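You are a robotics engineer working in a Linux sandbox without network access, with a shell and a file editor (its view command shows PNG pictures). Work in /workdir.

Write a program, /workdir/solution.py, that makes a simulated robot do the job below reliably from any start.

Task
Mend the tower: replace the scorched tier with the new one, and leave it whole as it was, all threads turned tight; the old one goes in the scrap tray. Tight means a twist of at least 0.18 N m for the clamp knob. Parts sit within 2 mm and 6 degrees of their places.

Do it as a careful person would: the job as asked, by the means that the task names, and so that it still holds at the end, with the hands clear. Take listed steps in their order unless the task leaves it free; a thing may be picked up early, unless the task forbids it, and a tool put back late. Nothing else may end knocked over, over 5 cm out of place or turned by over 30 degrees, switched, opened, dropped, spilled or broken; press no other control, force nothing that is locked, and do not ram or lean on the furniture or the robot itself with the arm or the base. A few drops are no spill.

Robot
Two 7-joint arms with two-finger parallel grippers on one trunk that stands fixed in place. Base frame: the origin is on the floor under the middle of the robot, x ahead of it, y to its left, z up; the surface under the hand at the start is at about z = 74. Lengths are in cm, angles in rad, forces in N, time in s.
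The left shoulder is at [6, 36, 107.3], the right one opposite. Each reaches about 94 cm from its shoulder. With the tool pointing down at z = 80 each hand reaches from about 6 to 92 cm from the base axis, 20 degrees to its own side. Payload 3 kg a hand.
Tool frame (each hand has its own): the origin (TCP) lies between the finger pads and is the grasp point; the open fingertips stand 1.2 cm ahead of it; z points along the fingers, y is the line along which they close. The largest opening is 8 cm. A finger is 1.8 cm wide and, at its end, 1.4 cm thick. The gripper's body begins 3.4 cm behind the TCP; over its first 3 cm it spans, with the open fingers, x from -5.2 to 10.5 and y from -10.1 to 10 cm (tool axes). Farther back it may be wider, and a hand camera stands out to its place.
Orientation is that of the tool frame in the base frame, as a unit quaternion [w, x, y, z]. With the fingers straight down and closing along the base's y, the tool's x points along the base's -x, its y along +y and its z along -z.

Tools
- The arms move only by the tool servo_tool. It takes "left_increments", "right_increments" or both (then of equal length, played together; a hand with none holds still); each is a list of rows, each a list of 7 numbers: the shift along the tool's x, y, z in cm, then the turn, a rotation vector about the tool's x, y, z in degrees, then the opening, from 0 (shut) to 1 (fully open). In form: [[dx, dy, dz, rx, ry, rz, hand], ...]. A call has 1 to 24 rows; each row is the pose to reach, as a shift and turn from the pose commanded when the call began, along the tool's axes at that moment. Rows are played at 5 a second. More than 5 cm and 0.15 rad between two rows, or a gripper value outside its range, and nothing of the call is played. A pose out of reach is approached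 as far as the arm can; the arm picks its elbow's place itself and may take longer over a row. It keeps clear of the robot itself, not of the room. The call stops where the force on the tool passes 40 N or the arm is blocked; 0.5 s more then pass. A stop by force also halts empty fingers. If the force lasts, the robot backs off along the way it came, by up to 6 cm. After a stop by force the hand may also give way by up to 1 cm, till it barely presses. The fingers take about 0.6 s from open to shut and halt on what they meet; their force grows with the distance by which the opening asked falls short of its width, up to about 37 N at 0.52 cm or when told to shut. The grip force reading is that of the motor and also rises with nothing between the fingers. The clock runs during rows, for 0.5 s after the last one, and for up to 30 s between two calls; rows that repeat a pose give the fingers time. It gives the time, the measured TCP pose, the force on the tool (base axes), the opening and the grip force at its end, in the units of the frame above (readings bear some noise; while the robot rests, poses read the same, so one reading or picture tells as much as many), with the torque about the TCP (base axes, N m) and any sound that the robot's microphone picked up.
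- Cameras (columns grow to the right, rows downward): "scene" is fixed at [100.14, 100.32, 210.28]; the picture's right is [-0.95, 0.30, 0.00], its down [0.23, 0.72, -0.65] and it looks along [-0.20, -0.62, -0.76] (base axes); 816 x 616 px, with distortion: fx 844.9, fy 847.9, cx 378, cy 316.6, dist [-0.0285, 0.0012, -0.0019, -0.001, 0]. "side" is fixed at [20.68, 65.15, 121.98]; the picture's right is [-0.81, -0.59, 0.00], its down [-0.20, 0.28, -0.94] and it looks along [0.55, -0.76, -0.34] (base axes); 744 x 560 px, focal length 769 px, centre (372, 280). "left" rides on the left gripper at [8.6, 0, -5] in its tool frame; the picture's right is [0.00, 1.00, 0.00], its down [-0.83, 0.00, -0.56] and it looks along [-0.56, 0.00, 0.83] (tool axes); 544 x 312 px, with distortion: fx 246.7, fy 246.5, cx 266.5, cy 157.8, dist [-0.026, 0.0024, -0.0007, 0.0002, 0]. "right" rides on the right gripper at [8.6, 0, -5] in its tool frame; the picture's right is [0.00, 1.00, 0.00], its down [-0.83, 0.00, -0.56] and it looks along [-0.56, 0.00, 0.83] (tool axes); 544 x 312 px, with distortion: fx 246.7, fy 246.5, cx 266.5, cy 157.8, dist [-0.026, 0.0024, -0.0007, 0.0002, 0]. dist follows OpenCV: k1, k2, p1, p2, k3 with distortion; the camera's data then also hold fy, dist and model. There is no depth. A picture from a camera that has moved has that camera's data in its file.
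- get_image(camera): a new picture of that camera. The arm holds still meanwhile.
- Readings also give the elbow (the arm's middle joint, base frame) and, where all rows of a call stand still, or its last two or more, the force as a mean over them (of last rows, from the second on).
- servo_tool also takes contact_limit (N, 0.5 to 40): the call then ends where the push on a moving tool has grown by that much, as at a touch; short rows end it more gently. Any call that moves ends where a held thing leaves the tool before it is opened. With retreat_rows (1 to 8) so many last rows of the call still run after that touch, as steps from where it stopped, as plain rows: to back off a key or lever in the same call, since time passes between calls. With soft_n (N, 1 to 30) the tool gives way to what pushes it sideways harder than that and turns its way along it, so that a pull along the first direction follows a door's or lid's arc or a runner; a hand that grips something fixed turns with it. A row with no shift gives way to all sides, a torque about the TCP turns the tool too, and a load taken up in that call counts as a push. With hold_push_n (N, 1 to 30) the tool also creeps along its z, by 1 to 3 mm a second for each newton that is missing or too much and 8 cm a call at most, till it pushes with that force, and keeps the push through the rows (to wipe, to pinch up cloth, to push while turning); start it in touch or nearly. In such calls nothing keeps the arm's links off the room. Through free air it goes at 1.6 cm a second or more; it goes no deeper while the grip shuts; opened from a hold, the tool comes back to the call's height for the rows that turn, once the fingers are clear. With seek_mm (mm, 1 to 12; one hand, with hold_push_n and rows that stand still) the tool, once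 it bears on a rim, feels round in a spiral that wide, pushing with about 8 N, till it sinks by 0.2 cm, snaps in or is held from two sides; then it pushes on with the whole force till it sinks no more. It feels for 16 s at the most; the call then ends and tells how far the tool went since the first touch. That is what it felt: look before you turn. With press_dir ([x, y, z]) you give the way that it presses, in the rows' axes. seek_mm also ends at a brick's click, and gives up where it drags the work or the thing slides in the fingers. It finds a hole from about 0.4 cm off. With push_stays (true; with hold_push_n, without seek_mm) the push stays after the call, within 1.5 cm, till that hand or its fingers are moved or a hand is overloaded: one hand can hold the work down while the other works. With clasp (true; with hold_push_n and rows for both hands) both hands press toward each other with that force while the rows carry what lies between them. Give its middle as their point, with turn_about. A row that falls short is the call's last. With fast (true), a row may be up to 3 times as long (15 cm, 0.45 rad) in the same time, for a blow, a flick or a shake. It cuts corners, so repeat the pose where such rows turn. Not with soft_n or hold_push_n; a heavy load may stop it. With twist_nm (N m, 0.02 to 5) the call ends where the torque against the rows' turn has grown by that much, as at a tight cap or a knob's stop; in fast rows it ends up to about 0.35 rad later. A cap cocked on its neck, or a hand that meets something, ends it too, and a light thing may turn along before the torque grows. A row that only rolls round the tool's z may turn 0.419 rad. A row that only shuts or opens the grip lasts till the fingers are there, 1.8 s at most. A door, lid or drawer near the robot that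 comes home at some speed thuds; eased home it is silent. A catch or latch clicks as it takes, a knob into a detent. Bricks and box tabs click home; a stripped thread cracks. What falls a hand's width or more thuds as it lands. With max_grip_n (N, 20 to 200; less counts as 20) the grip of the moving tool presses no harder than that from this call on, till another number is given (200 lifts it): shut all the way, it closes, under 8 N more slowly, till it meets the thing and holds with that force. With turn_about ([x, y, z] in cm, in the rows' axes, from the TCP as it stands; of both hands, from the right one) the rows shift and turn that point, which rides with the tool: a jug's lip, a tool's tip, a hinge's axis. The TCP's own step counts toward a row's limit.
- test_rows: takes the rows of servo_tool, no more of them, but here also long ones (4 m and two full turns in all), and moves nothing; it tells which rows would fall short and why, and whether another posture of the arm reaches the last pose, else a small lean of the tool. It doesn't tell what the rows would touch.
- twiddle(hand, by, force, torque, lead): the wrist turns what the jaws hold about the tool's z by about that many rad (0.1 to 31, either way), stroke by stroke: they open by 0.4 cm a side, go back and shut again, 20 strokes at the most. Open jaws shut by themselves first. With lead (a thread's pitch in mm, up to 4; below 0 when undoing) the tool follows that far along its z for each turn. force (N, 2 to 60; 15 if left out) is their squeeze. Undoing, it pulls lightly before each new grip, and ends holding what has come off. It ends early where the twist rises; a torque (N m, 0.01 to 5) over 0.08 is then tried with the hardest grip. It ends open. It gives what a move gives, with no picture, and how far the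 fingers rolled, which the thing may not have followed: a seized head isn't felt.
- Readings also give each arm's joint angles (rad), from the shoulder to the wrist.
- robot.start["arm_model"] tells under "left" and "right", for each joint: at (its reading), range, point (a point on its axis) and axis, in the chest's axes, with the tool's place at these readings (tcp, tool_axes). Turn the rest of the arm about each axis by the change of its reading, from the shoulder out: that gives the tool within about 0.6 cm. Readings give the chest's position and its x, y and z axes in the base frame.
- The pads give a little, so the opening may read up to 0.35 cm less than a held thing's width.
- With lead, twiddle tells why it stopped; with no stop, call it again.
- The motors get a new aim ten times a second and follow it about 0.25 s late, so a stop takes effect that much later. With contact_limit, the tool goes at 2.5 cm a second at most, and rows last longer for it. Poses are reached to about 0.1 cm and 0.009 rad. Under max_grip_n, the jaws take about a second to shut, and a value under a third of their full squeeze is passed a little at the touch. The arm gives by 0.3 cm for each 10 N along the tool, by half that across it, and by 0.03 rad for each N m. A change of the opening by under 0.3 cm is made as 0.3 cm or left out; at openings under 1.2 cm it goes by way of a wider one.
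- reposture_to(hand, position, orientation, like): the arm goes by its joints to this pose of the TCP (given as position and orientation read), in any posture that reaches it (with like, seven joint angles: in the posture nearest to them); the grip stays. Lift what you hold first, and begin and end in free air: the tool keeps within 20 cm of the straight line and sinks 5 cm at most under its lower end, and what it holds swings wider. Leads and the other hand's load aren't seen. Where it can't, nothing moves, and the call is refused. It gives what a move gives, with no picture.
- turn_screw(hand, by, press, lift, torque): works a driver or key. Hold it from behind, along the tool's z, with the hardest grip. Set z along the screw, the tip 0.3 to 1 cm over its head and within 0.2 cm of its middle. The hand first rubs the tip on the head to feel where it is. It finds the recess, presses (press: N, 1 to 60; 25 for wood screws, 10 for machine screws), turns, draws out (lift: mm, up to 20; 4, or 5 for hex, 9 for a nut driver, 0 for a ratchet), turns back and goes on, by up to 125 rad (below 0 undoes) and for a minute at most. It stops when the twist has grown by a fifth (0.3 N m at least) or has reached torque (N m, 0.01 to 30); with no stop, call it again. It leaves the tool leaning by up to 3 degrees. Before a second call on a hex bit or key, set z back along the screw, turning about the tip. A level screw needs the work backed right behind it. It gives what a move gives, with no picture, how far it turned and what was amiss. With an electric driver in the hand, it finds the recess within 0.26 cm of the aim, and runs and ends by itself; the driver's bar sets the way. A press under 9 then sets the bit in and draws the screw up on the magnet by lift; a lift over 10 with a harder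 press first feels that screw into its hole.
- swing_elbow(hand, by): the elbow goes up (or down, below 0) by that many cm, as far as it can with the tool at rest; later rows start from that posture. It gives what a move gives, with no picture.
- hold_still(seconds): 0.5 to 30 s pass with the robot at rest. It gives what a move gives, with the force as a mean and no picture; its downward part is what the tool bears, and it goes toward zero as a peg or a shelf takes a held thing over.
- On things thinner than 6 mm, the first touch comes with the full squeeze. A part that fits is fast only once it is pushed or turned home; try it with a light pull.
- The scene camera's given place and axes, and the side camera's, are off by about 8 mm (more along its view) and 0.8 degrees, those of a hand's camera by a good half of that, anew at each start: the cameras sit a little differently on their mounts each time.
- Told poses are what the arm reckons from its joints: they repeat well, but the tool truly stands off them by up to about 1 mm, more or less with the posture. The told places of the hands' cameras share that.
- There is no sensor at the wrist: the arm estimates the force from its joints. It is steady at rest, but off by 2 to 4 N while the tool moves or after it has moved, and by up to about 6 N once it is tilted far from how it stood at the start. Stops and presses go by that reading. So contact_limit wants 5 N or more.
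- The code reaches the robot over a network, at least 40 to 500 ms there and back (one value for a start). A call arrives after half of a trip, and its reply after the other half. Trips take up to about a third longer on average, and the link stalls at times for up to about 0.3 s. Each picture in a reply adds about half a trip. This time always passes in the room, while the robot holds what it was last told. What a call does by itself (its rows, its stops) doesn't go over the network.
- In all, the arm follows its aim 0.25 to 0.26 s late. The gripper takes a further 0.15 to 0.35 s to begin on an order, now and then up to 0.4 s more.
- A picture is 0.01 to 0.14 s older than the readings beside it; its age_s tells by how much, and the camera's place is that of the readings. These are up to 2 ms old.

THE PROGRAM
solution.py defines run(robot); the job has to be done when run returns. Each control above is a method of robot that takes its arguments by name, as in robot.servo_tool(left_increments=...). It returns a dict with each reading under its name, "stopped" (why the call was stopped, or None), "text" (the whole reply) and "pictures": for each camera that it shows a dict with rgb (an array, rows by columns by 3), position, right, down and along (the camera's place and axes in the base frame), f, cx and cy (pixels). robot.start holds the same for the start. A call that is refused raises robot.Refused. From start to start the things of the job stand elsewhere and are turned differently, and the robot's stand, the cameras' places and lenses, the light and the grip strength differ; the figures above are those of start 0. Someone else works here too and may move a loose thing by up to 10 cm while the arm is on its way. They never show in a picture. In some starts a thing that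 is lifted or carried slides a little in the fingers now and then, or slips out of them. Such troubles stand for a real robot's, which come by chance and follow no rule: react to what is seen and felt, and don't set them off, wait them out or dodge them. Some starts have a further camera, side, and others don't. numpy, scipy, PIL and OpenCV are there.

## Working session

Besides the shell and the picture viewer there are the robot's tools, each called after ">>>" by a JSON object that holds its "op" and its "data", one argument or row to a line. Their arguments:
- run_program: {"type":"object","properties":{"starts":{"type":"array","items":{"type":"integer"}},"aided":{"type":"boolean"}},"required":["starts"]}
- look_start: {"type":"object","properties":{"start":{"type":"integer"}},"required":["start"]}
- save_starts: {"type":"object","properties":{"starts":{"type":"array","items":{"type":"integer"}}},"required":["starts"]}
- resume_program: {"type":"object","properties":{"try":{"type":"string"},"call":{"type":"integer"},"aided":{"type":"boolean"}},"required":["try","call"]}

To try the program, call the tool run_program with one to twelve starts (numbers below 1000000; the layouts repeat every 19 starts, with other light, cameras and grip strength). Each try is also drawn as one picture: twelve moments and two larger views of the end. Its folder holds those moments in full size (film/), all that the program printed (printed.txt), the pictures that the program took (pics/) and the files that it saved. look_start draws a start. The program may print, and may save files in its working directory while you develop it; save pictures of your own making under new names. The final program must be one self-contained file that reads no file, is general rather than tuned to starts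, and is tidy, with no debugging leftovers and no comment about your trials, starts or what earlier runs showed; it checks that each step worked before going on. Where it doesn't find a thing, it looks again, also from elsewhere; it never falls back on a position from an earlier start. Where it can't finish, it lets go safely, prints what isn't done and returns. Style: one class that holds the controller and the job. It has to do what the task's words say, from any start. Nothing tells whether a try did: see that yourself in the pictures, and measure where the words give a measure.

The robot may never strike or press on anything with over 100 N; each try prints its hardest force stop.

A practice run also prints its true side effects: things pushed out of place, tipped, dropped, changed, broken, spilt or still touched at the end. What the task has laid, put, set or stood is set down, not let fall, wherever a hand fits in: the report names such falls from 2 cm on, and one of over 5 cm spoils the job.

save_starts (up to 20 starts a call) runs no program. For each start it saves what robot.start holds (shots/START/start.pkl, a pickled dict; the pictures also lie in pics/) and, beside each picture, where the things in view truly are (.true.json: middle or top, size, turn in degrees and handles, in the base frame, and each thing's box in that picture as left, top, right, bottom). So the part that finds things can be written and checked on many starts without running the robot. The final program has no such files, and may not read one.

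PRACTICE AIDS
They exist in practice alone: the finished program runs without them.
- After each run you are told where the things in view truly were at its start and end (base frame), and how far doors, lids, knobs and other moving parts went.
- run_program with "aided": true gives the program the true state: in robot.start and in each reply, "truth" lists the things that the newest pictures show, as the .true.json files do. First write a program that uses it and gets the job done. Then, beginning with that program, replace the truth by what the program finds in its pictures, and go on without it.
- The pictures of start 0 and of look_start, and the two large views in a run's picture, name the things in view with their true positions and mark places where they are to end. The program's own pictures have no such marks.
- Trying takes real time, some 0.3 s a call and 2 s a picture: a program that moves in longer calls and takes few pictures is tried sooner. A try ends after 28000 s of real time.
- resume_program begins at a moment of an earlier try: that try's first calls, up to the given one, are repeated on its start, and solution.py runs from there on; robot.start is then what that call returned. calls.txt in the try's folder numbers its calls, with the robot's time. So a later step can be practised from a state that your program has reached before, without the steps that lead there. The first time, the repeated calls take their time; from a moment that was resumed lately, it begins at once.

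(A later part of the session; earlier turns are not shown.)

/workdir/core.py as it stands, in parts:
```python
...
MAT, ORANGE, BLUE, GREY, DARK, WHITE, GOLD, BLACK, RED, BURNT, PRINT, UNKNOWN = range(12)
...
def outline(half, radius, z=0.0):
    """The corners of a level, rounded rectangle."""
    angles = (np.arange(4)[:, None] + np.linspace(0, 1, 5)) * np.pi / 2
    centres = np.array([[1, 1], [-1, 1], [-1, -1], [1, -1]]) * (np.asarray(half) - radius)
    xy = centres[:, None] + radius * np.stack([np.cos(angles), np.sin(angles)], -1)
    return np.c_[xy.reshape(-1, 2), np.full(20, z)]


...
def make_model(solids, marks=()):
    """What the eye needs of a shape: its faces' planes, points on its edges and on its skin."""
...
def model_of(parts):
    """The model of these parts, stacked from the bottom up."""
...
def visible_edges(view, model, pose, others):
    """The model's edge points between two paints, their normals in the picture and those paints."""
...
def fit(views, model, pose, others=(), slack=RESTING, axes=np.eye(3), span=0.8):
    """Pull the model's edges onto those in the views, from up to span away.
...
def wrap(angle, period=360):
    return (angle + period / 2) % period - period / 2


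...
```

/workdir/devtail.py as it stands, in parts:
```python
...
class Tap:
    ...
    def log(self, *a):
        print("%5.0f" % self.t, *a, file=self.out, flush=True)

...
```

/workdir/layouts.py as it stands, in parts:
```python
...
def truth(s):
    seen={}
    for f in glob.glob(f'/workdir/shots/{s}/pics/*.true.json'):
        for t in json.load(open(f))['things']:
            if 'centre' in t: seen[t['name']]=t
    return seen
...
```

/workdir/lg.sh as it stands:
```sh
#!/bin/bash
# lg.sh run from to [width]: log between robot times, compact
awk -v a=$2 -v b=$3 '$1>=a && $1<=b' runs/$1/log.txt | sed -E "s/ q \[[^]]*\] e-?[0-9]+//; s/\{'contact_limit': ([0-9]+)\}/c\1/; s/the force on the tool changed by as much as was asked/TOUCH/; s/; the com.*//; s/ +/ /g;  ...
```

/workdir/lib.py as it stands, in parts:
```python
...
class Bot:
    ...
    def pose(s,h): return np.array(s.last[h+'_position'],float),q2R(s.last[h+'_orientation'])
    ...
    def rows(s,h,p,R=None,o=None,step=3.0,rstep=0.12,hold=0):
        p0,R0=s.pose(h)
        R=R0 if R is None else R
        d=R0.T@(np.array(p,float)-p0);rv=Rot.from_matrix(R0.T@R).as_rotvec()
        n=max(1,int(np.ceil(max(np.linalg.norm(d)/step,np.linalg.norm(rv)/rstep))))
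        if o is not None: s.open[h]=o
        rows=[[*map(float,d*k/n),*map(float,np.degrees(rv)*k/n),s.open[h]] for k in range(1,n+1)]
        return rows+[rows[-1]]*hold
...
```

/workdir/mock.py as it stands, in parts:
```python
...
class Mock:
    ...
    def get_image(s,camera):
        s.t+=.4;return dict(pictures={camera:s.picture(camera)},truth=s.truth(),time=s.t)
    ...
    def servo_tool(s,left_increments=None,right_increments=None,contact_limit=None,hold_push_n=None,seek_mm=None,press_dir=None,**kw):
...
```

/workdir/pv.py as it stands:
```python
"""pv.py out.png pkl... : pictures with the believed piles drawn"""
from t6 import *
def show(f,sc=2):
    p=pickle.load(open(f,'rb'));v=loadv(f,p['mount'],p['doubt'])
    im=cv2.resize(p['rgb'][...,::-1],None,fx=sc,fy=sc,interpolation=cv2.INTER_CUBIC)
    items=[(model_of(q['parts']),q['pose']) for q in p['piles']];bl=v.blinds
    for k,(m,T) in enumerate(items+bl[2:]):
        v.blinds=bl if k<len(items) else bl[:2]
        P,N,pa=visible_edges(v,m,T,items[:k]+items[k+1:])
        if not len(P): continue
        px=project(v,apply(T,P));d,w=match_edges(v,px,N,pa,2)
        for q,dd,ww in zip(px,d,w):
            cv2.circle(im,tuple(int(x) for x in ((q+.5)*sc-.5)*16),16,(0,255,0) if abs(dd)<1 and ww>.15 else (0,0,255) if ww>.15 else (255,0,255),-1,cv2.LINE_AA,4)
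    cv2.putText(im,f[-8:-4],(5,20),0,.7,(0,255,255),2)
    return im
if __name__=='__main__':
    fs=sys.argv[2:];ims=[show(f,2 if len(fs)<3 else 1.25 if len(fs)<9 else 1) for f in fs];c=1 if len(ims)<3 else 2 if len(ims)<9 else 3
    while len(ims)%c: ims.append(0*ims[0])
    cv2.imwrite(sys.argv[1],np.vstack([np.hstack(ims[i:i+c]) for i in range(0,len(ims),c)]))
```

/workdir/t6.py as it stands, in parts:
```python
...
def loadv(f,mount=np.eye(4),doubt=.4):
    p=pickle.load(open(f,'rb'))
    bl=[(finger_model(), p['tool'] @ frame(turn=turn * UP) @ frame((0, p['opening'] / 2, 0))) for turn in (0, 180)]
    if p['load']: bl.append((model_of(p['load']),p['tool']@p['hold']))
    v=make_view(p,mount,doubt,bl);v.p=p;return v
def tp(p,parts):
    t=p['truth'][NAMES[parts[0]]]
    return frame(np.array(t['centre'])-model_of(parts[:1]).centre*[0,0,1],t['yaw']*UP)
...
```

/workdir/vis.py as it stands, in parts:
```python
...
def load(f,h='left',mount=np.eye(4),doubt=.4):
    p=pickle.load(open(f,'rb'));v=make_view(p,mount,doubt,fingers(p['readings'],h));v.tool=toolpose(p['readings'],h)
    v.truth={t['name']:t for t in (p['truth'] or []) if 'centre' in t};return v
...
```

```bash
cd /workdir && grep -E "tray" runs/019_start37/log.txt | sed -E 's/ +/ /g; s/\[ /[/g' | cut -c1-330 | head -24
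```

```text
 0 identify ['foot [0.53 -0.09 -0. ] y1 e1.4', 'tray [81.75 -6.17 74. ] y178 e1.5', 'new [-1.57 0.07 0.05] y1 e1.6', 'leaflet [97.65 -3.57 74. ] y3 e1.8'] missing []
 13 look v003 [66. 4. 100. -154. 90.] | foot [0.43 -0.02 -0. ] y1 n223 s0.86 e1.20*; tray [0.14 0.12 -0. ] y1 n153 s0.49 e1.48*; new [0.52 0.1 0.05] y1 n192 s0.18 e1.65*
 20 look v004 [66. 4. 100. 107. 90.] | foot [0.22 -0.19 -0. ] y1 n221 s0.93 e1.20*; tray [0.14 0.12 -0. ] y1 n142 s0.89 e1.37; new [0.52 0.1 0.05] y1 n94 s0.94 e1.58
 103 STEP call 28 [('foot', 5), ('tray', 1), ('new', 1), ('leaflet', 1)] cpu 16 real 227
 115 look v010 [73. 15. 86. 15. 90.] | foot [0.21 0.01 0. ] y0 n227 s0.87 e0.17; tray [0.14 0.12 -0. ] y1 n45 s0.67 e0.24; knob [0.25 0.06 0. ] y21 n36 s0.92 e0.17*
 115 STEP call 35 [('foot', 5), ('tray', 1), ('new', 1), ('leaflet', 1), ('knob', 1)] cpu 18 real 245
 120 look v011 [56. -1. 88. 30. 30.] | foot [0.31 0.1 0. ] y1 n355 s0.91 e0.14*; tray [0.45 0.11 0. ] y1 n163 s0.77 e0.24*; new [0.52 -0.06 0.05] y1 n81 s0.80 e0.23*; knob [0.25 0.06 0. ] y21 n24 s1.00 e0.26
 123 look v012 [61. 1. 84. 30. 30.] | foot [0.29 0.05 0. ] y1 n274 s0.93 e0.12*; tray [0.39 0.08 0.01] y1 n163 s0.75 e0.22*; knob [0.25 0.06 0. ] y21 n20 s1.00 e0.24
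 132 look v013 [64. 3. 92. 30. 30.] | HOLD n42 s0.93 d[-0.03 0.05 -0.08] r[0.7 -0.3 0.1] sock [0.18 0.15 0.01] y-0; tray [0.39 0.08 0.01] y1 n132 s0.83 e0.22; new [0.45 -0.07 0.05] y0 n67 s0.93 e0.23*
 132 STEP call 44 [('foot', 2), ('tray', 1), ('new', 1), ('leaflet', 1), ('knob', 1)] cpu 20 real 280
 145 STEP call 52 [('foot', 2), ('tray', 1), ('new', 1), ('leaflet', 1), ('knob', 1), ('socket', 3)] cpu 21 real 320
 163 look v017 [66. 4. 90. -101. 90.] | foot [0.41 0.01 0. ] y1 n254 s0.87 e1.18; tray [0.39 0.08 0.01] y1 n62 s0.23 e1.49; knob [0.25 0.06 0. ] y21 n39 s0.85 e1.47; sock [0.24 0.06 0.05] y1 n215 s0.14 e1.41
 163 MISHAP the tray is no longer where it was
 163 identify ['foot [0.41 0.01 0. ] y1 e0.5', 'new [0.45 -0.07 0.05] y0 e0.2', 'leaf [0.9 0.4 -0.05] y0 e0.3', 'knob [0.25 0.06 0. ] y21 e0.2', 'sock [0.24 0.06 0.05] y1 e0.2'] missing [('tray',)]
 178 identify ['foot [0.41 0.01 0. ] y1 e0.5', 'new [0.45 -0.07 0.05] y0 e0.2', 'leaf [0.9 0.4 -0.05] y0 e0.3', 'knob [0.25 0.06 0. ] y21 e0.2', 'sock [0.24 0.06 0.05] y1 e0.2', 'tray [0.14 0.38 0. ] y1 e0.4'] missing []
 196 look v021 [66. 4. 90. -102. 90.] | foot [0.41 0.01 0. ] y1 n256 s0.80 e1.18; knob [0.25 0.06 0. ] y21 n37 s0.84 e1.47; sock [0.24 0.06 0.05] y1 n220 s0.14 e1.43; tray [0.14 0.38 0. ] y1 n63 s0.24 e1.48
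 196 MISHAP the tray is no longer where it was
 196 identify ['foot [0.41 0.01 0. ] y1 e0.5', 'new [0.45 -0.07 0.05] y0 e0.2', 'leaf [0.9 0.4 -0.05] y0 e0.3', 'knob [0.25 0.06 0. ] y21 e0.2', 'sock [0.24 0.06 0.05] y1 e0.2'] missing [('tray',)]
 210 identify ['foot [0.41 0.01 0. ] y1 e0.5', 'new [0.45 -0.07 0.05] y0 e0.2', 'leaf [0.9 0.4 -0.05] y0 e0.3', 'knob [0.25 0.06 0. ] y21 e0.2', 'sock [0.24 0.06 0.05] y1 e0.2', 'tray [0.15 0.37 0. ] y1 e0.4'] missing []
 228 look v025 [66. 4. 90. -102. 90.] | foot [0.41 0.01 0. ] y1 n256 s0.82 e1.18; knob [0.25 0.06 0. ] y21 n40 s0.85 e1.47; sock [0.24 0.06 0.05] y1 n219 s0.33 e1.34; tray [0.15 0.37 0. ] y1 n62 s0.24 e1.48
 228 MISHAP the tray is no longer where it was
 228 identify ['foot [0.41 0.01 0. ] y1 e0.5', 'new [0.45 -0.07 0.05] y0 e0.2', 'leaf [0.9 0.4 -0.05] y0 e0.3', 'knob [0.25 0.06 0. ] y21 e0.2', 'sock [0.24 0.06 0.05] y1 e0.2'] missing [('tray',)]
 242 identify ['foot [0.41 0.01 0. ] y1 e0.5', 'new [0.45 -0.07 0.05] y0 e0.2', 'leaf [0.9 0.4 -0.05] y0 e0.3', 'knob [0.25 0.06 0. ] y21 e0.2', 'sock [0.24 0.06 0.05] y1 e0.2', 'tray [0.12 0.38 0. ] y1 e0.4'] missing []
 256 look v029 [66. 4. 90. -101. 90.] | foot [0.41 0.01 0. ] y1 n256 s0.76 e1.19; knob [0.25 0.06 0. ] y21 n39 s0.92 e1.45; sock [0.24 0.06 0.05] y1 n211 s0.12 e1.44; tray [0.12 0.38 0. ] y1 n63 s0.22 e1.48
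```

```bash
cd /workdir && grep -E "v04[0-3]|v039" runs/019_start21/log.txt | sed -E 's/ +/ /g; s/\[ /[/g' | cut -c1-250; grep -E "v02[6-9]|v03[0-3]" runs/019_start24/log.txt | sed -E 's/ +/ /g; s/\[ /[/g' | cut -c1-330;  python3 pv.py v/a.png runs/019_start21/v040.pkl runs/019_start21/v041.pkl runs/019_start24/v027.pkl runs/019_start24/v028.pkl runs/019_start24/v029.pkl runs/019_start37/v017.pkl runs/019_start30/v027.pkl runs/019_start30/v028.pkl
```

```text
 299 look v039 [72. -7. 79. 36. 30.] | foot [0.02 0.18 -0.01] y0 n109 s0.72 e0.16*; tray [-0.08 0.12 -0.02] y0 n37 s0.70 e0.22; new [-0.06 0.16 0.05] y-0 n182 s0.91 e0.12*; lid [0.3 0.04 -1.25] y-3 tilt26 n51 s0.53 e0.31
 305 look v040 [75. -4. 80. 36. 30.] | HOLD n106 s0.94 d[0.07 -0.09 -0.14] r[-0.3 -1.3 0. ] new [0.04 -0.01 -0.04] y-0; foot [0.02 0.18 -0.01] y0 n61 s0.59 e0.17; tray [-0.08 0.12 -0.02] y0 n28 s0.64 e0.39; lid [0.3 0.04 -1.25] y-3 tilt26 n36 s0.67 e
 309 look v041 [57. 5. 81. 6. 30.] | HOLD n106 s0.99 d[0.07 -0.07 -0.27] r[-0.2 -1.5 0.2] new [0.1 0.03 -0.11] y0; foot [-0.02 0.09 -0. ] y0 n169 s0.87 e0.14*; tray [-0.08 0.12 -0.02] y0 n45 s0.76 e0.33; knob [-0.16 0.13 0. ] y-45 n30 s0.37 e0.32; ch
 204 look v026 [49. -24. 80. -106. 70.] | HOLD n142 s0.89 d[-0.06 -0.03 0.07] r[0. -1.1 0.2] scor [0.03 0.07 -0.02] y-1
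 208 look v027 [76. -14. 87. -30. 70.] | HOLD n142 s0.90 d[0.06 -0.08 0.12] r[-0. -1.1 -0.2] scor [-0.05 0.04 0.04] y-0; tray [0.01 0.17 0. ] y-0 n117 s0.63 e0.14
 210 look v028 [77. -9. 83. -30. 70.] | HOLD n141 s0.89 d[0.01 -0.1 0.12] r[0.1 -1.4 0.1] scor [-0.07 -0.04 0.06] y-0; tray [0.01 0.17 0. ] y-0 n96 s0.44 e0.16
 212 look v029 [73. -17. 83. -30. 70.] | HOLD n138 s0.91 d[0.04 -0.08 0.09] r[-0. -1.1 -0.3] scor [-0.09 0.03 0.03] y-0; foot [0.07 0.1 0. ] y-0 n24 s0.25 e0.69; tray [0.01 0.17 0. ] y-0 n96 s0.60 e0.15
 230 look v033 [76. -16. 87. -0. 70.] | HOLD n142 s0.85 d[0.08 -0.05 0.14] r[0.2 -1. -0.1] scor [-0.06 0.04 0.09] y-0; foot [0.29 -0.03 -0. ] y1 n204 s0.68 e0.19*; tray [-0.03 -0.13 0. ] y-0 n122 s0.61 e0.14
```

View /workdir/v/a.png

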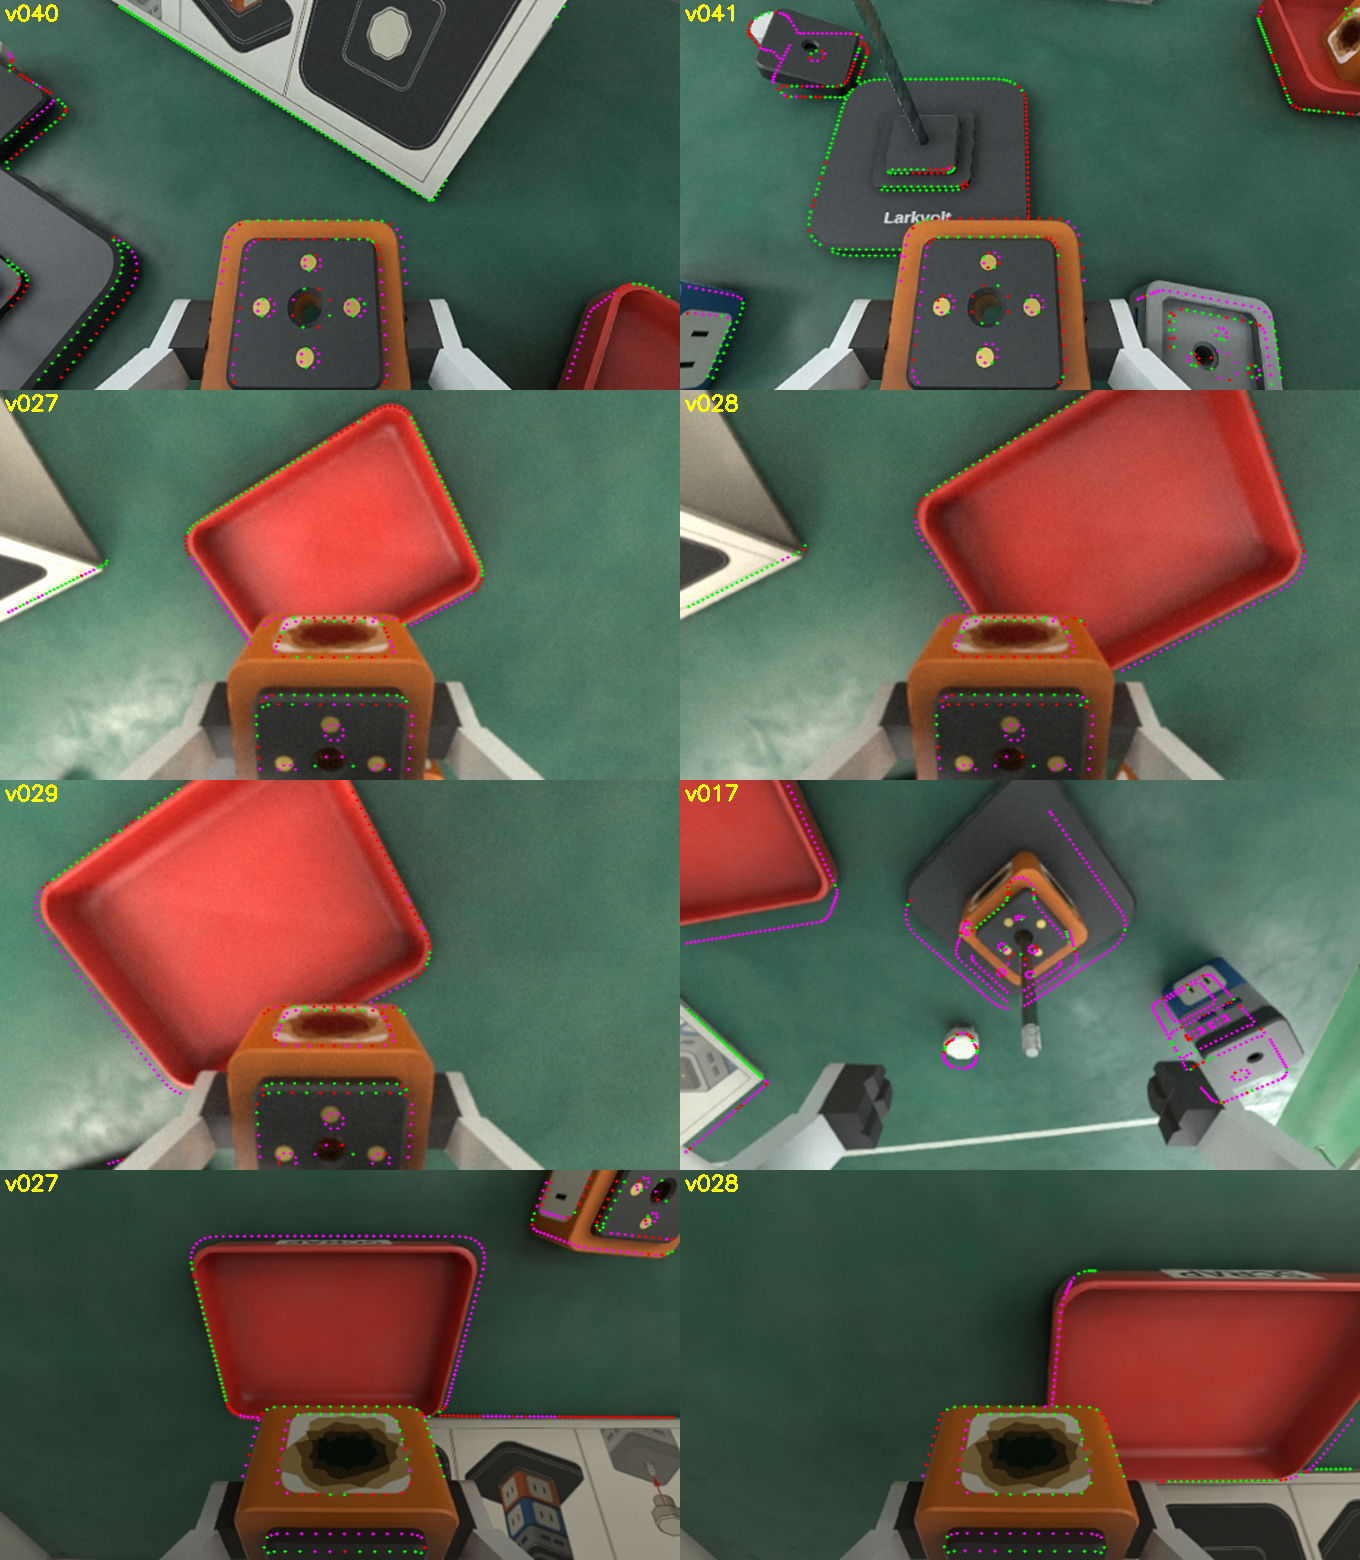

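```bash
cd /workdir && cat layouts.py; python3 - <<'E'
from layouts import truth
import collections,json
S=collections.defaultdict(list)
for s in range(38):
    t=truth(s)
    for k,v in t.items():
        if k in('scrap tray','tower foot','new tier','clamp knob','tower lid','charger tier','socket tier','tower leaflet'):
            S[k].append(str(v.get('size')))
for k in S: print(k,collections.Counter(S[k]).most_common(25))
print(json.dumps(truth(0)['scrap tray']))
print(json.dumps(truth(0)['clamp knob']))
E
```

```text
import pickle,json,glob,numpy as np
def truth(s):
    seen={}
    for f in glob.glob(f'/workdir/shots/{s}/pics/*.true.json'):
        for t in json.load(open(f))['things']:
            if 'centre' in t: seen[t['name']]=t
    return seen
def start(s): return pickle.load(open(f'/workdir/shots/{s}/start.pkl','rb'))
tower foot [('[12.0, 12.0, 14.0]', 38)]
new tier [('[5.4, 5.4, 4.1]', 38)]
socket tier [('[5.4, 5.4, 4.1]', 38)]
charger tier [('[5.4, 5.4, 2.9]', 38)]
tower lid [('[5.4, 5.4, 1.3]', 38)]
clamp knob [('[3.0, 3.0, 2.4]', 38)]
scrap tray [('[15.0, 12.0, 2.4]', 34)]
tower leaflet [('[42.0, 19.3, 26.5]', 8)]
{"name": "scrap tray", "centre": [79.5, -26.0, 75.2], "size": [15.0, 12.0, 2.4], "yaw": -90.0, "tilt": 0, "foot_top_z": [74.0, 76.4], "box": [29, 158, 119, 206]}
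{"name": "clamp knob", "centre": [65.0, -0.9, 88.1], "size": [3.0, 3.0, 2.4], "yaw": -110.0, "tilt": 0, "foot_top_z": [86.9, 89.3], "box": [135, 154, 160, 177]}
```

```bash
cd /workdir && cat > dims2.py <<'E'
import sys,glob
from t6 import *
cv2.setNumThreads(1)
V=[]
for f in sorted(glob.glob('runs/019*/v*.pkl')+glob.glob('runs/018*/v*.pkl'))[::2]:
    p=pickle.load(open(f,'rb'))
    if p['doubt']>.1 or 'scrap tray' not in p['truth']: continue
    v=loadv(f,p['mount'],p['doubt']);T=tp(p,('tray',));T[2,3]=74
    oth=[(model_of(q['parts']),q['pose']) for q in p['piles'] if q['parts']!=('tray',)]
    P,_,_=visible_edges(v,model_of(('tray',)),T,oth)
    if len(P)>90 and np.linalg.norm(v.pose[:3,3]-T[:3,3])<32: V.append((v,T,oth))
print(len(V));V=V[::max(1,len(V)//30)]
def sc(x):
    m=make_model([(np.r_[outline((x[0]-x[3],x[1]-x[3]),max(x[2]-x[3],.2)),outline((x[0],x[1]),x[2],x[4]-x[5]),outline((x[0],x[1]),x[2],x[4])],RED)])
    F=[fit([v],m,T,o) for v,T,o in V]
    return np.mean([f.support for f in F]),np.min([f.support for f in F]),np.mean([np.linalg.norm(f.pose[:2,3]-T[:2,3]) for f,(v,T,o) in zip(F,V)])
x=np.array([7.5,6,1.4,.7,2.4,.01]);b=sc(x);print(x,b)
for st in(.15,.07):
  for it in range(2):
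    for i in range(5):
        for s in(-1,1):
            while True:
                y=x.copy();y[i]+=s*st*(2 if i in(2,3) else 1);c=sc(y)
                if c[0]>b[0]+.001: x,b=y,c
                else: break
    print(x,np.round(b,3),flush=True)
E
timeout 560 python3 dims2.py
```

```text
39
[7.5  6.   1.4  0.7  2.4  0.01] (np.float64(0.7497872556539835), np.float64(0.4383561643835616), np.float64(0.14022051799324717))
[7.5  6.   1.4  0.7  2.25 0.01] [0.85 0.56 0.11]
[7.5  6.   1.4  0.4  2.25 0.01] [0.87 0.61 0.11]
[7.5  6.   1.4  0.26 2.18 0.01] [0.88 0.56 0.12]
[7.5  6.   1.4  0.26 2.18 0.01] [0.88 0.56 0.12]
```

```bash
cd /workdir && cat > drift.py <<'E'
import sys,glob
from t6 import *
for r in sorted(sum([glob.glob('runs/'+a) for a in sys.argv[1:]],[])):
    out=[];last=None;pl=None
    for f in sorted(glob.glob(r+'/v*.pkl')):
        p=pickle.load(open(f,'rb'));t=p['truth'].get('tower foot')
        if not t: continue
        c=np.r_[t['centre'][:2],t['yaw']/10];tw=[len(q['parts']) for q in p['piles'] if q['parts'][0]=='foot']
        st='%s%s'%(tw[0] if tw else '-',p['load'][0][:3] if p['load'] else '')
        if last is not None and np.linalg.norm(c-last)>.15: out.append('v%s %s>%s %s'%(f[-6:-4],pl,st,str((c-last).round(1)).replace('  ',' ')))
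        if last is None or np.linalg.norm(c-last)>.15: last=c
        pl=st
    print(r[9:],'; '.join(out))
E
python3 drift.py '019*'; ./lg.sh 019_start26 20 112 200
```

```text
start21 v08 6>5kno [-0.1 0.  0.5]; v17 2soc>2soc [-0.4 -0.8 -0.2]
start22 v08 6>5kno [-0.1 -0.1 1.1]; v53 6>6 [-0.1 0.3 -1.1]
start24 v08 6>5kno [0.1 0.1 0.2]; v69 6>6 [0.1 0.1 0.1]
start25 v08 6>5kno [-0.1 -0.2 0.3]; v52 6>6 [-0.1 -0.3 -0.4]
start26 v08 6>5kno [0. 0.3 0.6]; v50 5kno>6 [0.1 0.4 0.4]; v54 6>6 [ 0.  0.4 -0.6]
start28 
start29 v08 6>5kno [-0.1 -0.2 0.4]; v56 6>6 [ 0.1 -0.3 -0.3]
start30 v60 6>6 [-0.2 0. -0.1]
start33 v18 2>1sco [-0.1 0.2 0.1]; v41 2soc>5 [-0.1 -0.2 -0.1]; v51 6>6 [-0.2 0.3 -0.4]
start34 v53 6>6 [-0.2 0.1 -0.6]
start35 v09 6>5kno [0.1 0.4 0.4]; v58 6>6 [-0.2 0.3 -0.6]
start37 
 20 #4 l 16 [66.25, 12.04, 99.85] F [-0.2, 0.3, -0.4] T0.02 o 8.0 
 20 look v004 [66. 12. 100. 113. 90.] | foot [-0.27 -0.11 0. ] y0 n240 s0.95 e1.20*; tray [-0.21 -0.52 0. ] y0 n163 s0.97 e1.41; new [0.21 -0.39 0.05] y-0 n113 s0.95 e1.58
 23 #6 l 4 [66.25, 12.03, 99.84] F [-0.1, -0.2, -2.1] T0.26 o 8.0 
 24 #7 repos l 0 [66.25, 12.05, 99.9] F [0.0, 0.6, -1.8] T0.07 o 8.0 
 28 #8 l 13 [66.21, 12.08, 99.79] F [0.3, -1.3, -0.8] T0.33 o 8.0 
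 28 look v005 [66. 12. 100. 13. 90.] | foot [0.08 0.59 0. ] y1 n220 s0.96 e1.20*; tray [-0.21 -0.52 0. ] y0 n47 s0.85 e1.57; new [0.21 -0.39 0.05] y-0 n185 s0.90 e1.44
 28 calibrated [0.44 -0.14 0.23] [-0.26 -0.11 -0.16] foot [0.1 0.03 0. ] y0
 32 #10 l 5 [66.31, 12.41, 99.35] F [-1.6, -1.2, 0.6] T-0.02 o 8.0 
 32 look v006 [66. 12. 99. -12. 90.] | foot [0.09 0.03 0. ] y1 n202 s0.91 e0.15*; new [0.21 -0.39 0.05] y-0 n23 s1.00 e0.47
 34 #12 l 4 [66.3, 12.45, 93.34] F [-0.3, -0.2, 0.2] T0.19 o 8.0 
 34 look v007 [66. 12. 93. -13. 90.] | foot [0.12 0.05 0. ] y1 n267 s0.89 e0.13*
 38 #14 l 2 c12 [66.36, 12.5, 88.95] F [-0.2, -2.5, 0.2] T0.16 o 8.0 
 39 #15 l 1 [66.37, 12.5, 88.98] F [-0.2, -2.4, 0.2] T0.15 o 3.81 
 46 #16 l 24 [66.32, 12.46, 88.98] F [1.2, -0.7, -0.5] T0.19 o 3.81 
 52 #17 l 24 [66.29, 12.45, 89.02] F [-0.3, -1.0, 0.8] T0.19 o 3.81 
 58 #18 l 24 [66.25, 12.5, 89.16] F [0.0, 0.3, -0.6] T0.13 o 3.81 
 64 #19 l 24 [66.27, 12.46, 89.29] F [0.6, 0.4, -2.0] T0.09 o 3.91 
 71 #20 l 24 [66.36, 12.48, 89.25] F [-0.3, -0.2, -0.2] T0.18 o 3.81 
 77 #21 l 24 [66.28, 12.46, 89.33] F [0.6, -1.8, -0.9] T0.14 o 3.81 
 83 #22 l 24 [66.29, 12.44, 89.52] F [-0.7, -1.0, -1.3] T-0.01 o 3.81 
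 89 #23 l 24 [66.3, 12.46, 89.59] F [0.5, -0.6, -0.8] T0.18 o 3.81 
 96 #24 l 24 [66.36, 12.49, 89.57] F [-0.6, -0.4, -1.0] T0.06 o 3.81 
 97 #25 l 1 [66.33, 12.55, 89.58] F [1.2, 1.9, -1.6] T0.16 o 2.9 
 100 #26 l 9 c7 [66.32, 12.51, 90.25] F [0.9, 0.0, -0.6] T0.11 o 2.9 
 101 #27 l 1 [66.29, 12.51, 91.37] F [0.1, -0.1, -2.3] T-0.07 o 2.9 
 101 look v008 [66. 13. 91. -13. 90.] | HOLD n23 s0.91 d[0.02 -0.12 0.01] r[0.2 2.4 0. ] knob [0.2 -0.09 0.07] y-45; foot [0.06 -0.01 0. ] y0 n276 s0.93 e0.13*
 101 plan ('knob',) left (90, 2.0) from -13 to spot [73. 27.] 15
 105 #29 l 10 [73.04, 27.09, 78.57] F [-0.8, -0.4, 0.4] T0.17 o 2.9 
 105 look v009 [73. 27. 79. 15. 90.] | HOLD n23 s0.78 d[-0.01 -0.14 0.02] r[0.7 1.4 0. ] knob [0.16 -0. 0.07] y-45; foot [0.06 -0.01 0. ] y0 n97 s0.90 e0.21
 107 #31 l 2 [72.95, 26.93, 76.95] F [-0.1, -1.7, 0.6] T0.06 o 2.9 
 109 #32 l 4 c7 [72.98, 26.94, 76.04] F [-0.1, -1.3, 2.2] T0.12 o 2.9 
 109 lowered gap 0.04 knob [0.2 0.05 0.04] y-45
 110 #33 l 1 [72.97, 26.92, 75.87] F [0.4, -1.1, -0.3] T0.06 o 4.7 
 112 #34 l 6 [72.99, 26.96, 86.37] F [0.0, -2.6, -2.0] T-0.02 o 4.7 
 112 look v010 [73. 27. 86. 15. 90.] | foot [0.06 -0.01 0. ] y0 n303 s0.90 e0.17; knob [0.07 0.11 0. ] y-40 n38 s1.00 e0.16*
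 112 plan ('socket', 'charger', 'lid') left (30, 2.7) from 18 to spot [55. 6.] 30
```

```bash
cd /workdir
cp -r src src_v1; cp devtail.py devtail_v1.py; cp mock.py mock_v1.py
./lg.sh 019_start22 25 62 170; ./lg.sh 019_start22 420 571 190; for r in runs/019_*; do echo -n "$r: "; grep -E "lowered gap|seek_mm|contact_limit': 15" $r/log.txt | sed -E 's/.*lowered gap ([-0-9.]+) (...).*/\2:\1/; s/.*seek_mm.*/S/; s/.*contact_limit.*/N/' | tr '\n' ' '; echo; done
```

```text
 27 #7 r 16 [55.01, 0.88, 99.79] F [0.7, -0.2, -1.0] T-0.22 o 8.0 
 27 look v005 [55. 1. 100. 162. 90.] | foot [-0.32 0.24 0. ] y1 n227 s0.89 e1.20; tray [-0.35 0.49 0. ] y1 n133 s0.86 e1.43; new [0.23 0.37 0.05] y1 n177 s0.97 e1.33*
 27 calibrated [-0.31 -0.39 0.19] [-0.21 0.04 0.09] foot [-0.1 0.03 0. ] y1
 32 #9 r 5 [55.02, 0.68, 99.4] F [0.0, -0.7, -0.3] T-0.04 o 8.0 
 32 look v006 [55. 1. 99. 136. 90.] | foot [-0.1 -0.01 0. ] y1 n230 s0.89 e0.15*; tray [-0.24 0.4 0. ] y1 n152 s0.85 e0.29*; new [-0.02 0.06 0.05] y1 n193 s0.95 e0.20*
 34 #11 r 4 [55.03, 0.53, 93.38] F [-0.4, -0.1, -0.1] T0.02 o 8.0 
 34 look v007 [55. 1. 93. 136. 90.] | foot [-0.06 0.01 0. ] y1 n289 s0.90 e0.13*; tray [-0.24 0.4 0. ] y1 n132 s0.94 e0.31; new [0.01 0.08 0.05] y1 n230 s0.97 e0.19*
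 38 #13 r 2 c12 [55.03, 0.67, 88.92] F [-1.4, -0.9, 0.6] T0.02 o 8.0 
 40 #14 r 1 [55.02, 0.66, 88.92] F [-1.2, -0.9, 0.4] T0.06 o 3.88 
 46 #15 r 24 [55.06, 0.63, 88.95] F [-0.2, -1.2, -0.7] T-0.05 o 3.91 
 53 #16 r 24 [55.09, 0.64, 89.1] F [0.0, -1.1, -1.5] T-0.11 o 3.91 
 59 #17 r 24 [55.04, 0.65, 89.21] F [-0.2, 0.8, -0.5] T-0.07 o 3.88 
 424 #178 l 24 [54.92, 0.65, 88.96] F [1.9, 2.3, 2.0] T0.01 o 3.91 
 431 #179 l 24 [54.93, 0.66, 88.95] F [1.2, 2.7, 1.6] T-0.17 o 3.81 
 433 #180 l 9 [54.92, 0.67, 88.93] F [2.2, 1.0, 2.8] T-0.04 o 3.81 
 464 #181 twidd l 0 {'by': 8.0, 'force': 20, 'torque': 0.27, 'lead': 1.0} [54.94, 0.8, 88.76] F [1.1, 1.1, 0.3] T-0.10 o 4.5 7.994
 492 #182 twidd l 0 {'by': 8.0, 'force': 20, 'torque': 0.27, 'lead': 1.0} [54.95, 0.82, 88.7] F [1.4, 1.4, 1.6] T-0.04 o 4.5 the twist at the wrist rose to the torque asked for 3.735
 506 #183 twidd l 0 {'by': 8.0, 'force': 20, 'torque': 0.27, 'lead': 1.0} [54.98, 0.87, 88.71] F [2.4, 0.7, 0.4] T-0.08 o 4.5 the twist at the wrist rose to the torque asked for 0.035
 507 #184 l 1 [54.98, 0.87, 88.71] F [2.4, 0.5, 0.5] T-0.06 o 6.32 
 509 #185 l 6 [54.96, 0.76, 99.23] F [2.5, 2.0, -1.1] T-0.04 o 6.32 
 511 #186 repos l 0 [54.94, 0.77, 99.25] F [-0.2, 1.2, 0.5] T0.09 o 6.32 
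 512 #187 l 1 [54.98, 0.58, 99.77] F [2.1, 2.3, 1.0] T-0.08 o 6.32 
 512 look v053 [55. 1. 100. 66. 90.] | foot [-0.06 -0.02 -0.01] y1 n220 s0.88 e0.15*; tray [-0.06 0.07 -0.02] y0 n147 s0.98 e0.26; scor [-0.18 0.07 0.05] y1 n108 s0.94 e0.28
 512 MISHAP the foot has been moved
 520 #189 l 24 [54.78, 0.79, 99.79] F [2.6, 1.0, 0.7] T0.13 o 6.32 
 520 look v054 [55. 1. 100. -135. 90.] | foot [-0.1 -0. -0.01] y1 n219 s0.93 e0.15*; tray [-0.06 0.07 -0.02] y0 n47 s0.81 e0.32
 520 knob gap -0.04 [54.9, 0.8, 88.1]
 522 #191 l 1 [54.78, 0.81, 99.79] F [2.6, 0.9, 0.8] T0.15 o 8.0 
 522 look v055 [55. 1. 100. -135. 90.] | foot [-0.11 -0. -0.01] y1 n222 s0.88 e0.15*; tray [-0.06 0.07 -0.02] y0 n47 s0.79 e0.32
 525 #193 l 4 [54.81, 0.8, 93.42] F [1.9, 2.1, 1.2] T-0.03 o 8.0 
 525 look v056 [55. 1. 93. -135. 90.] | foot [-0.1 -0.03 -0.01] y1 n270 s0.85 e0.14*; tray [-0.06 0.07 -0.02] y0 n22 s1.00 e0.50
 529 #195 l 2 c12 [54.87, 0.84, 88.89] F [2.5, 1.4, 0.8] T0.03 o 8.0 
 530 #196 l 1 c12 [54.75, 0.7, 88.87] F [0.5, 2.4, 1.0] T-0.12 o 8.0 
 532 #197 l 1 [54.75, 0.71, 88.86] F [0.6, 2.6, 0.9] T-0.12 o 3.88 
 534 #198 l 9 [54.73, 0.67, 88.86] F [1.9, 2.6, 1.5] T0.05 o 3.88 
 547 #199 twidd l 0 {'by': 8.0, 'force': 20, 'torque': 0.27, 'lead': 1.0} [54.77, 0.85, 88.85] F [0.5, 1.8, 0.3] T-0.17 o 4.5 the twist at the wrist rose to the torque asked for 0.017
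 563 #200 twidd l 0 {'by': 8.0, 'force': 20, 'torque': 0.27, 'lead': 1.0} [54.88, 0.89, 88.84] F [3.2, 0.5, 0.2] T-0.02 o 4.5 the twist at the wrist rose to the torque asked for 0.541
 564 #201 l 1 [54.88, 0.89, 88.84] F [3.0, 0.4, 0.2] T-0.02 o 6.29 
 566 #202 l 6 [54.9, 0.88, 99.4] F [2.0, 1.2, 0.9] T-0.03 o 6.29 
 566 look v057 [55. 1. 99. 132. 90.] | foot [-0.03 0.03 -0.01] y1 n209 s0.93 e0.15*; tray [-0.06 0.07 -0.02] y0 n148 s0.89 e0.29; scor [-0.18 0.07 0.05] y1 n62 s0.87 e0.36
 566 knob gap -0.10 [54.9, 0.8, 88.1]
 571 #204 l 13 [44.06, 42.05, 117.97] F [1.5, 0.2, 1.2] T0.00 o 6.29 
runs/019_start21: kno:0.14 soc:-0.05 soc:-0.01 sco:0.01 sco:-0.02 new:11.36 S new:-0.04 soc:6.67 S soc:-0.01 
runs/019_start22: kno:0.03 soc:0.03 sco:-0.01 sco:-0.00 new:10.21 S new:-0.02 soc:-0.03 kno:0.00 
runs/019_start24: kno:0.04 soc:-0.01 sco:0.01 sco:0.02 new:10.24 S new:-0.01 soc:6.69 S soc:-0.00 kno:0.00 
runs/019_start25: kno:0.03 soc:-0.00 sco:0.03 sco:0.01 new:10.25 S new:0.00 soc:-0.01 kno:-0.05 
runs/019_start26: kno:0.04 soc:-0.03 sco:-0.02 sco:0.02 new:-0.03 soc:-0.01 kno:0.38 S kno:0.00 
runs/019_start28: kno:0.08 soc:0.02 sco:0.02 sco:-0.06 new:10.29 S new:0.02 soc:-0.00 kno:-0.07 
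runs/019_start29: kno:0.03 soc:0.02 sco:-0.03 sco:0.01 new:0.02 soc:6.68 S soc:-0.01 kno:0.43 S kno:-0.04 
runs/019_start30: kno:0.01 soc:-0.02 sco:-0.03 sco:0.01 new:11.37 S new:10.29 S new:0.00 soc:0.04 kno:-0.00 
runs/019_start33: kno:0.06 soc:0.04 sco:0.01 sco:-0.04 new:11.39 S new:10.29 S new:0.01 soc:3.01 S soc:-0.01 kno:-0.05 
runs/019_start34: kno:-0.01 soc:-0.01 sco:0.03 sco:0.03 new:10.31 S new:0.01 soc:0.01 kno:0.00 
runs/019_start35: kno:-0.04 soc:0.03 sco:0.02 sco:0.02 new:0.01 soc:0.02 kno:-0.05 
runs/019_start37: kno:0.00 soc:0.01 
```

```bash
cd /workdir && cat > ky.py <<'E'
import sys,glob
from t6 import *
for r in sorted(sum([glob.glob('runs/'+a) for a in sys.argv[1:]],[])):
    out=[];last=None
    for f in sorted(glob.glob(r+'/v*.pkl')):
        p=pickle.load(open(f,'rb'));t=p['truth'].get('tower foot');k=p['truth'].get('clamp knob');l=p['truth'].get('tower lid')
        if not t or not k or k['centre'][2]<87: continue
        c=(round(wrap(k['yaw']-t['yaw'])),k['centre'][2],bool(p['load']))
        if c!=last: out.append('v%s %d z%.1f%s'%(f[-6:-4],c[0],c[1],'H'*c[2]))
        last=c
    tw=[l.split()[-1] for l in open(r+'/log.txt') if 'twidd' in l]
    print(r[9:],'; '.join(out),tw)
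E
python3 ky.py '018*' '019*'; grep -n "twiddle\|twidd" runs/01[0-4]*/printed.txt | cut -c1-260 | head -20
```

```text
start1 v01 0 z88.1; v11 103 z90.5H; v48 133 z99.4H; v49 133 z91.2H; v50 134 z88.7; v54 91 z88.1 ['7.994', '3.578', '0.035']
start13 v01 0 z88.1; v08 111 z90.5H; v49 118 z90.7H; v50 119 z90.7H; v51 119 z88.1 []
start4 v01 0 z88.1; v08 114 z90.4H; v46 127 z99.3H; v47 128 z91.3H; v48 128 z88.7; v52 85 z88.1 ['7.383', '0.035']
start8 v01 0 z88.1; v08 102 z90.5H; v45 123 z99.3H; v46 124 z91.3H; v47 124 z88.7; v51 85 z88.1 ['7.994', '3.735', '0.017']
start21 v01 0 z88.1; v08 108 z90.3H []
start22 v01 0 z88.1; v08 99 z90.5H; v47 113 z99.2H; v48 113 z91.2H; v49 113 z88.7; v53 70 z88.1; v57 68 z88.1 ['7.994', '3.735', '0.035', '0.017', '0.541']
start24 v01 0 z88.1; v08 109 z90.5H; v63 160 z99.3H; v64 160 z91.3H; v65 160 z88.7; v69 110 z88.1 ['7.994', '3.56', '0.192']
start25 v01 0 z88.1; v08 106 z90.5H; v45 94 z99.3H; v46 94 z91.3H; v47 94 z88.7; v52 58 z88.1 ['6.842', '0.017']
start26 v01 0 z88.1; v08 104 z90.5H; v48 132 z99.2H; v49 132 z91.3H; v50 127 z88.7; v54 86 z88.1 ['6.807', '0.017']
start28 v01 0 z88.1; v09 113 z90.5H; v49 137 z99.2H; v50 136 z91.3H; v51 137 z88.7; v55 91 z88.1 ['2.862', '0.035']
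start29 v01 0 z88.1; v08 105 z90.5H; v50 121 z99.2H; v51 120 z91.3H; v52 120 z88.7; v56 74 z88.1 ['6.667', '0.035']
start30 v01 0 z88.1; v08 113 z90.5H; v54 125 z99.2H; v55 125 z91.2H; v56 125 z88.7; v60 89 z88.1 ['7.994', '3.578', '0.017']
start33 v01 0 z88.1; v08 106 z90.5H; v45 149 z99.3H; v46 150 z91.2H; v47 149 z88.7; v51 99 z88.1 ['7.54', '0.017']
start34 v01 0 z88.1; v08 107 z90.5H; v45 129 z99.3H; v46 126 z91.2H; v47 127 z88.7; v53 89 z88.1 ['2.758', '0.035']
start35 v01 0 z88.1; v09 88 z90.6H; v51 88 z99.4H; v52 87 z91.3H; v53 87 z88.7; v58 50 z88.1 ['2.897', '0.035']
start37 v01 0 z88.1; v08 108 z90.5H []
```

```bash
cd /workdir && cp solution.py /tmp/keep.py && cat > solution.py <<'E'
import numpy as np
def run(robot):
    def tr():
        t={x['name']:x for x in robot.get_image(camera='left')['truth'] if 'centre' in x}
        return [(t[n]['centre'],t[n]['yaw']) for n in('tower foot','clamp knob') if n in t]
    def go(rows,**k):
        r=robot.servo_tool(left_increments=rows,**k)
        print(rows[-1][5],k,r['left_position'],r['left_ft_force'],r['left_torque'][2],r['left_opening'],r['left_finger_force'],(r['stopped'] or '')[-40:],tr())
    g=2.15/8
    go([[0,0,0,0,0,0,g]])
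    for i in range(4): go([[0,0,0,0,0,a,g] for a in(3,6,9,9,9)])
    go([[0,0,0,0,0,0,.48]])
    go([[0,0,0,0,0,a,.48] for a in(-18,-36)])
    go([[0,0,0,0,0,0,g]])
    go([[0,0,0,0,0,0,g]]*4,hold_push_n=10)
    for i in range(3): go([[0,0,0,0,0,a,g] for a in(3,6,9,9,9)],hold_push_n=10)
    for i in range(5): go([[0,0,0,0,0,-a,g] for a in(3,6,9,9,9)],hold_push_n=10)
E
```

```text
(no output)
```

>>> {"op": "resume_program", "data": {
  "try": "019_start22",
  "call": 197,
  "aided": true
}}

```text
start 22: the program ran to its end; ended at 568 s after 34 calls; force stops 0; side effects: tw knob is still touched; picture: runs/020_start22/film.png
truly, at the start (base frame, cm): tower foot middle [55.1, 0.6, 81.0], turned -121.0 degrees; new tier middle [49.8, -16.3, 76.0], turned -125.0 degrees; socket tier middle [55.1, 0.6, 81.6], turned -121.0 degrees; charger tier middle [55.1, 0.6, 84.6], turned -121.0 degrees; tower lid middle [55.1, 0.6, 86.2], turned -121.0 degrees; clamp knob middle [55.1, 0.6, 88.1], turned -121.0 degrees; scorched tier middle [55.1, 0.6, 78.0], turned -121.0 degrees; scrap tray top [69.5, -26.0, 74.4], turned -90.0 degrees; scrap tray middle [69.5, -26.0, 75.2], turned -90.0 degrees
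truly, at the end (base frame, cm): tower foot middle [55.0, 0.8, 81.0], turned -133.0 degrees; new tier middle [55.0, 0.7, 78.0], turned -131.0 degrees; socket tier middle [55.0, 0.7, 81.6], turned -131.0 degrees; charger tier middle [55.0, 0.7, 84.6], turned -131.0 degrees; tower lid middle [55.0, 0.7, 86.2], turned -131.0 degrees; clamp knob middle [55.0, 0.8, 88.1], turned -40.0 degrees; scorched tier middle [69.6, -26.0, 76.4], turned -90.0 degrees; scrap tray top [69.5, -26.0, 74.4], turned -90.0 degrees; scrap tray middle [69.5, -26.0, 75.2], turned -90.0 degrees; tower leaflet middle [91.0, -2.7, 87.3], turned -92.0 degrees
0 {} [54.77, 0.65, 88.89] [4.3, -0.1, 1.3] 0.03 2.88 38.1  [([54.9, 0.8, 81.0], -121.0), ([54.9, 0.8, 88.1], -51.0)]
9 {} [54.66, 0.67, 88.87] [0.0, 0.0, -0.3] 0.24 2.88 38.0  [([54.8, 0.8, 81.0], -122.0), ([54.8, 0.8, 88.1], -59.0)]
9 {} [54.77, 0.79, 88.84] [3.4, 7.8, 3.0] -0.05 2.88 37.8  [([55.0, 0.9, 81.0], -127.0), ([55.0, 0.9, 88.1], -67.0)]
9 {} [54.74, 0.69, 88.84] [1.3, 2.9, 0.6] 0.28 2.85 38.0  [([54.9, 0.7, 81.0], -130.0), ([54.9, 0.7, 88.1], -75.0)]
9 {} [54.67, 0.72, 88.84] [0.6, 1.5, 0.3] 0.3 2.85 38.5  [([54.9, 0.7, 81.0], -132.0), ([54.9, 0.7, 88.1], -78.0)]
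0 {} [54.77, 0.68, 88.86] [2.1, 2.0, 0.5] 0.06 3.88 0.1  [([55.0, 0.8, 81.0], -133.0), ([55.0, 0.8, 88.1], -78.0)]
-36 {} [54.79, 0.72, 88.87] [0.3, 1.2, 0.3] -0.1 3.88 0.0  [([55.0, 0.8, 81.0], -133.0), ([55.0, 0.8, 88.1], -78.0)]
0 {} [54.83, 0.66, 88.91] [4.9, -0.3, 0.4] -0.16 2.85 38.3  [([55.0, 0.8, 81.0], -133.0), ([55.0, 0.8, 88.1], -78.0)]
0 {'hold_push_n': 10} [54.83, 0.66, 88.9] [-0.4, 3.6, 11.4] -0.11 2.85 38.4  [([55.0, 0.8, 81.0], -133.0), ([55.0, 0.8, 88.1], -78.0)]
9 {'hold_push_n': 10} [54.82, 0.65, 88.82] [3.9, 1.0, 5.4] 0.22 2.88 38.6  [([55.0, 0.8, 81.0], -133.0), ([55.0, 0.8, 88.1], -79.0)]
9 {'hold_push_n': 10} [54.78, 0.66, 88.77] [-0.2, 3.2, 11.4] 0.4 2.85 38.6  [([55.0, 0.8, 81.0], -133.0), ([55.0, 0.8, 88.1], -83.0)]
9 {'hold_push_n': 10} [54.8, 0.69, 88.72] [-0.1, 2.1, 7.5] 0.19 2.88 39.2  [([55.0, 0.8, 81.0], -133.0), ([55.0, 0.8, 88.1], -83.0)]
-9 {'hold_push_n': 10} [54.82, 0.67, 88.71] [0.8, 3.8, 13.3] -0.38 2.88 39.0  [([55.0, 0.8, 81.0], -133.0), ([55.0, 0.8, 88.1], -76.0)]
-9 {'hold_push_n': 10} [54.83, 0.65, 88.7] [-1.6, 3.2, 13.8] -0.16 2.88 39.3  [([55.0, 0.8, 81.0], -133.0), ([55.0, 0.8, 88.1], -67.0)]
-9 {'hold_push_n': 10} [54.84, 0.65, 88.7] [-1.0, 3.7, 9.6] -0.19 2.88 38.8  [([55.0, 0.8, 81.0], -133.0), ([55.0, 0.8, 88.1], -58.0)]
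-9 {'hold_push_n': 10} [54.86, 0.63, 88.7] [2.3, 1.5, 7.4] -0.09 2.88 39.2  [([55.0, 0.8, 81.0], -133.0), ([55.0, 0.8, 88.1], -49.0)]
-9 {'hold_push_n': 10} [54.88, 0.62, 88.7] [3.6, 0.4, 10.5] -0.05 2.88 38.7  [([55.0, 0.8, 81.0], -133.0), ([55.0, 0.8, 88.1], -40.0)]
```

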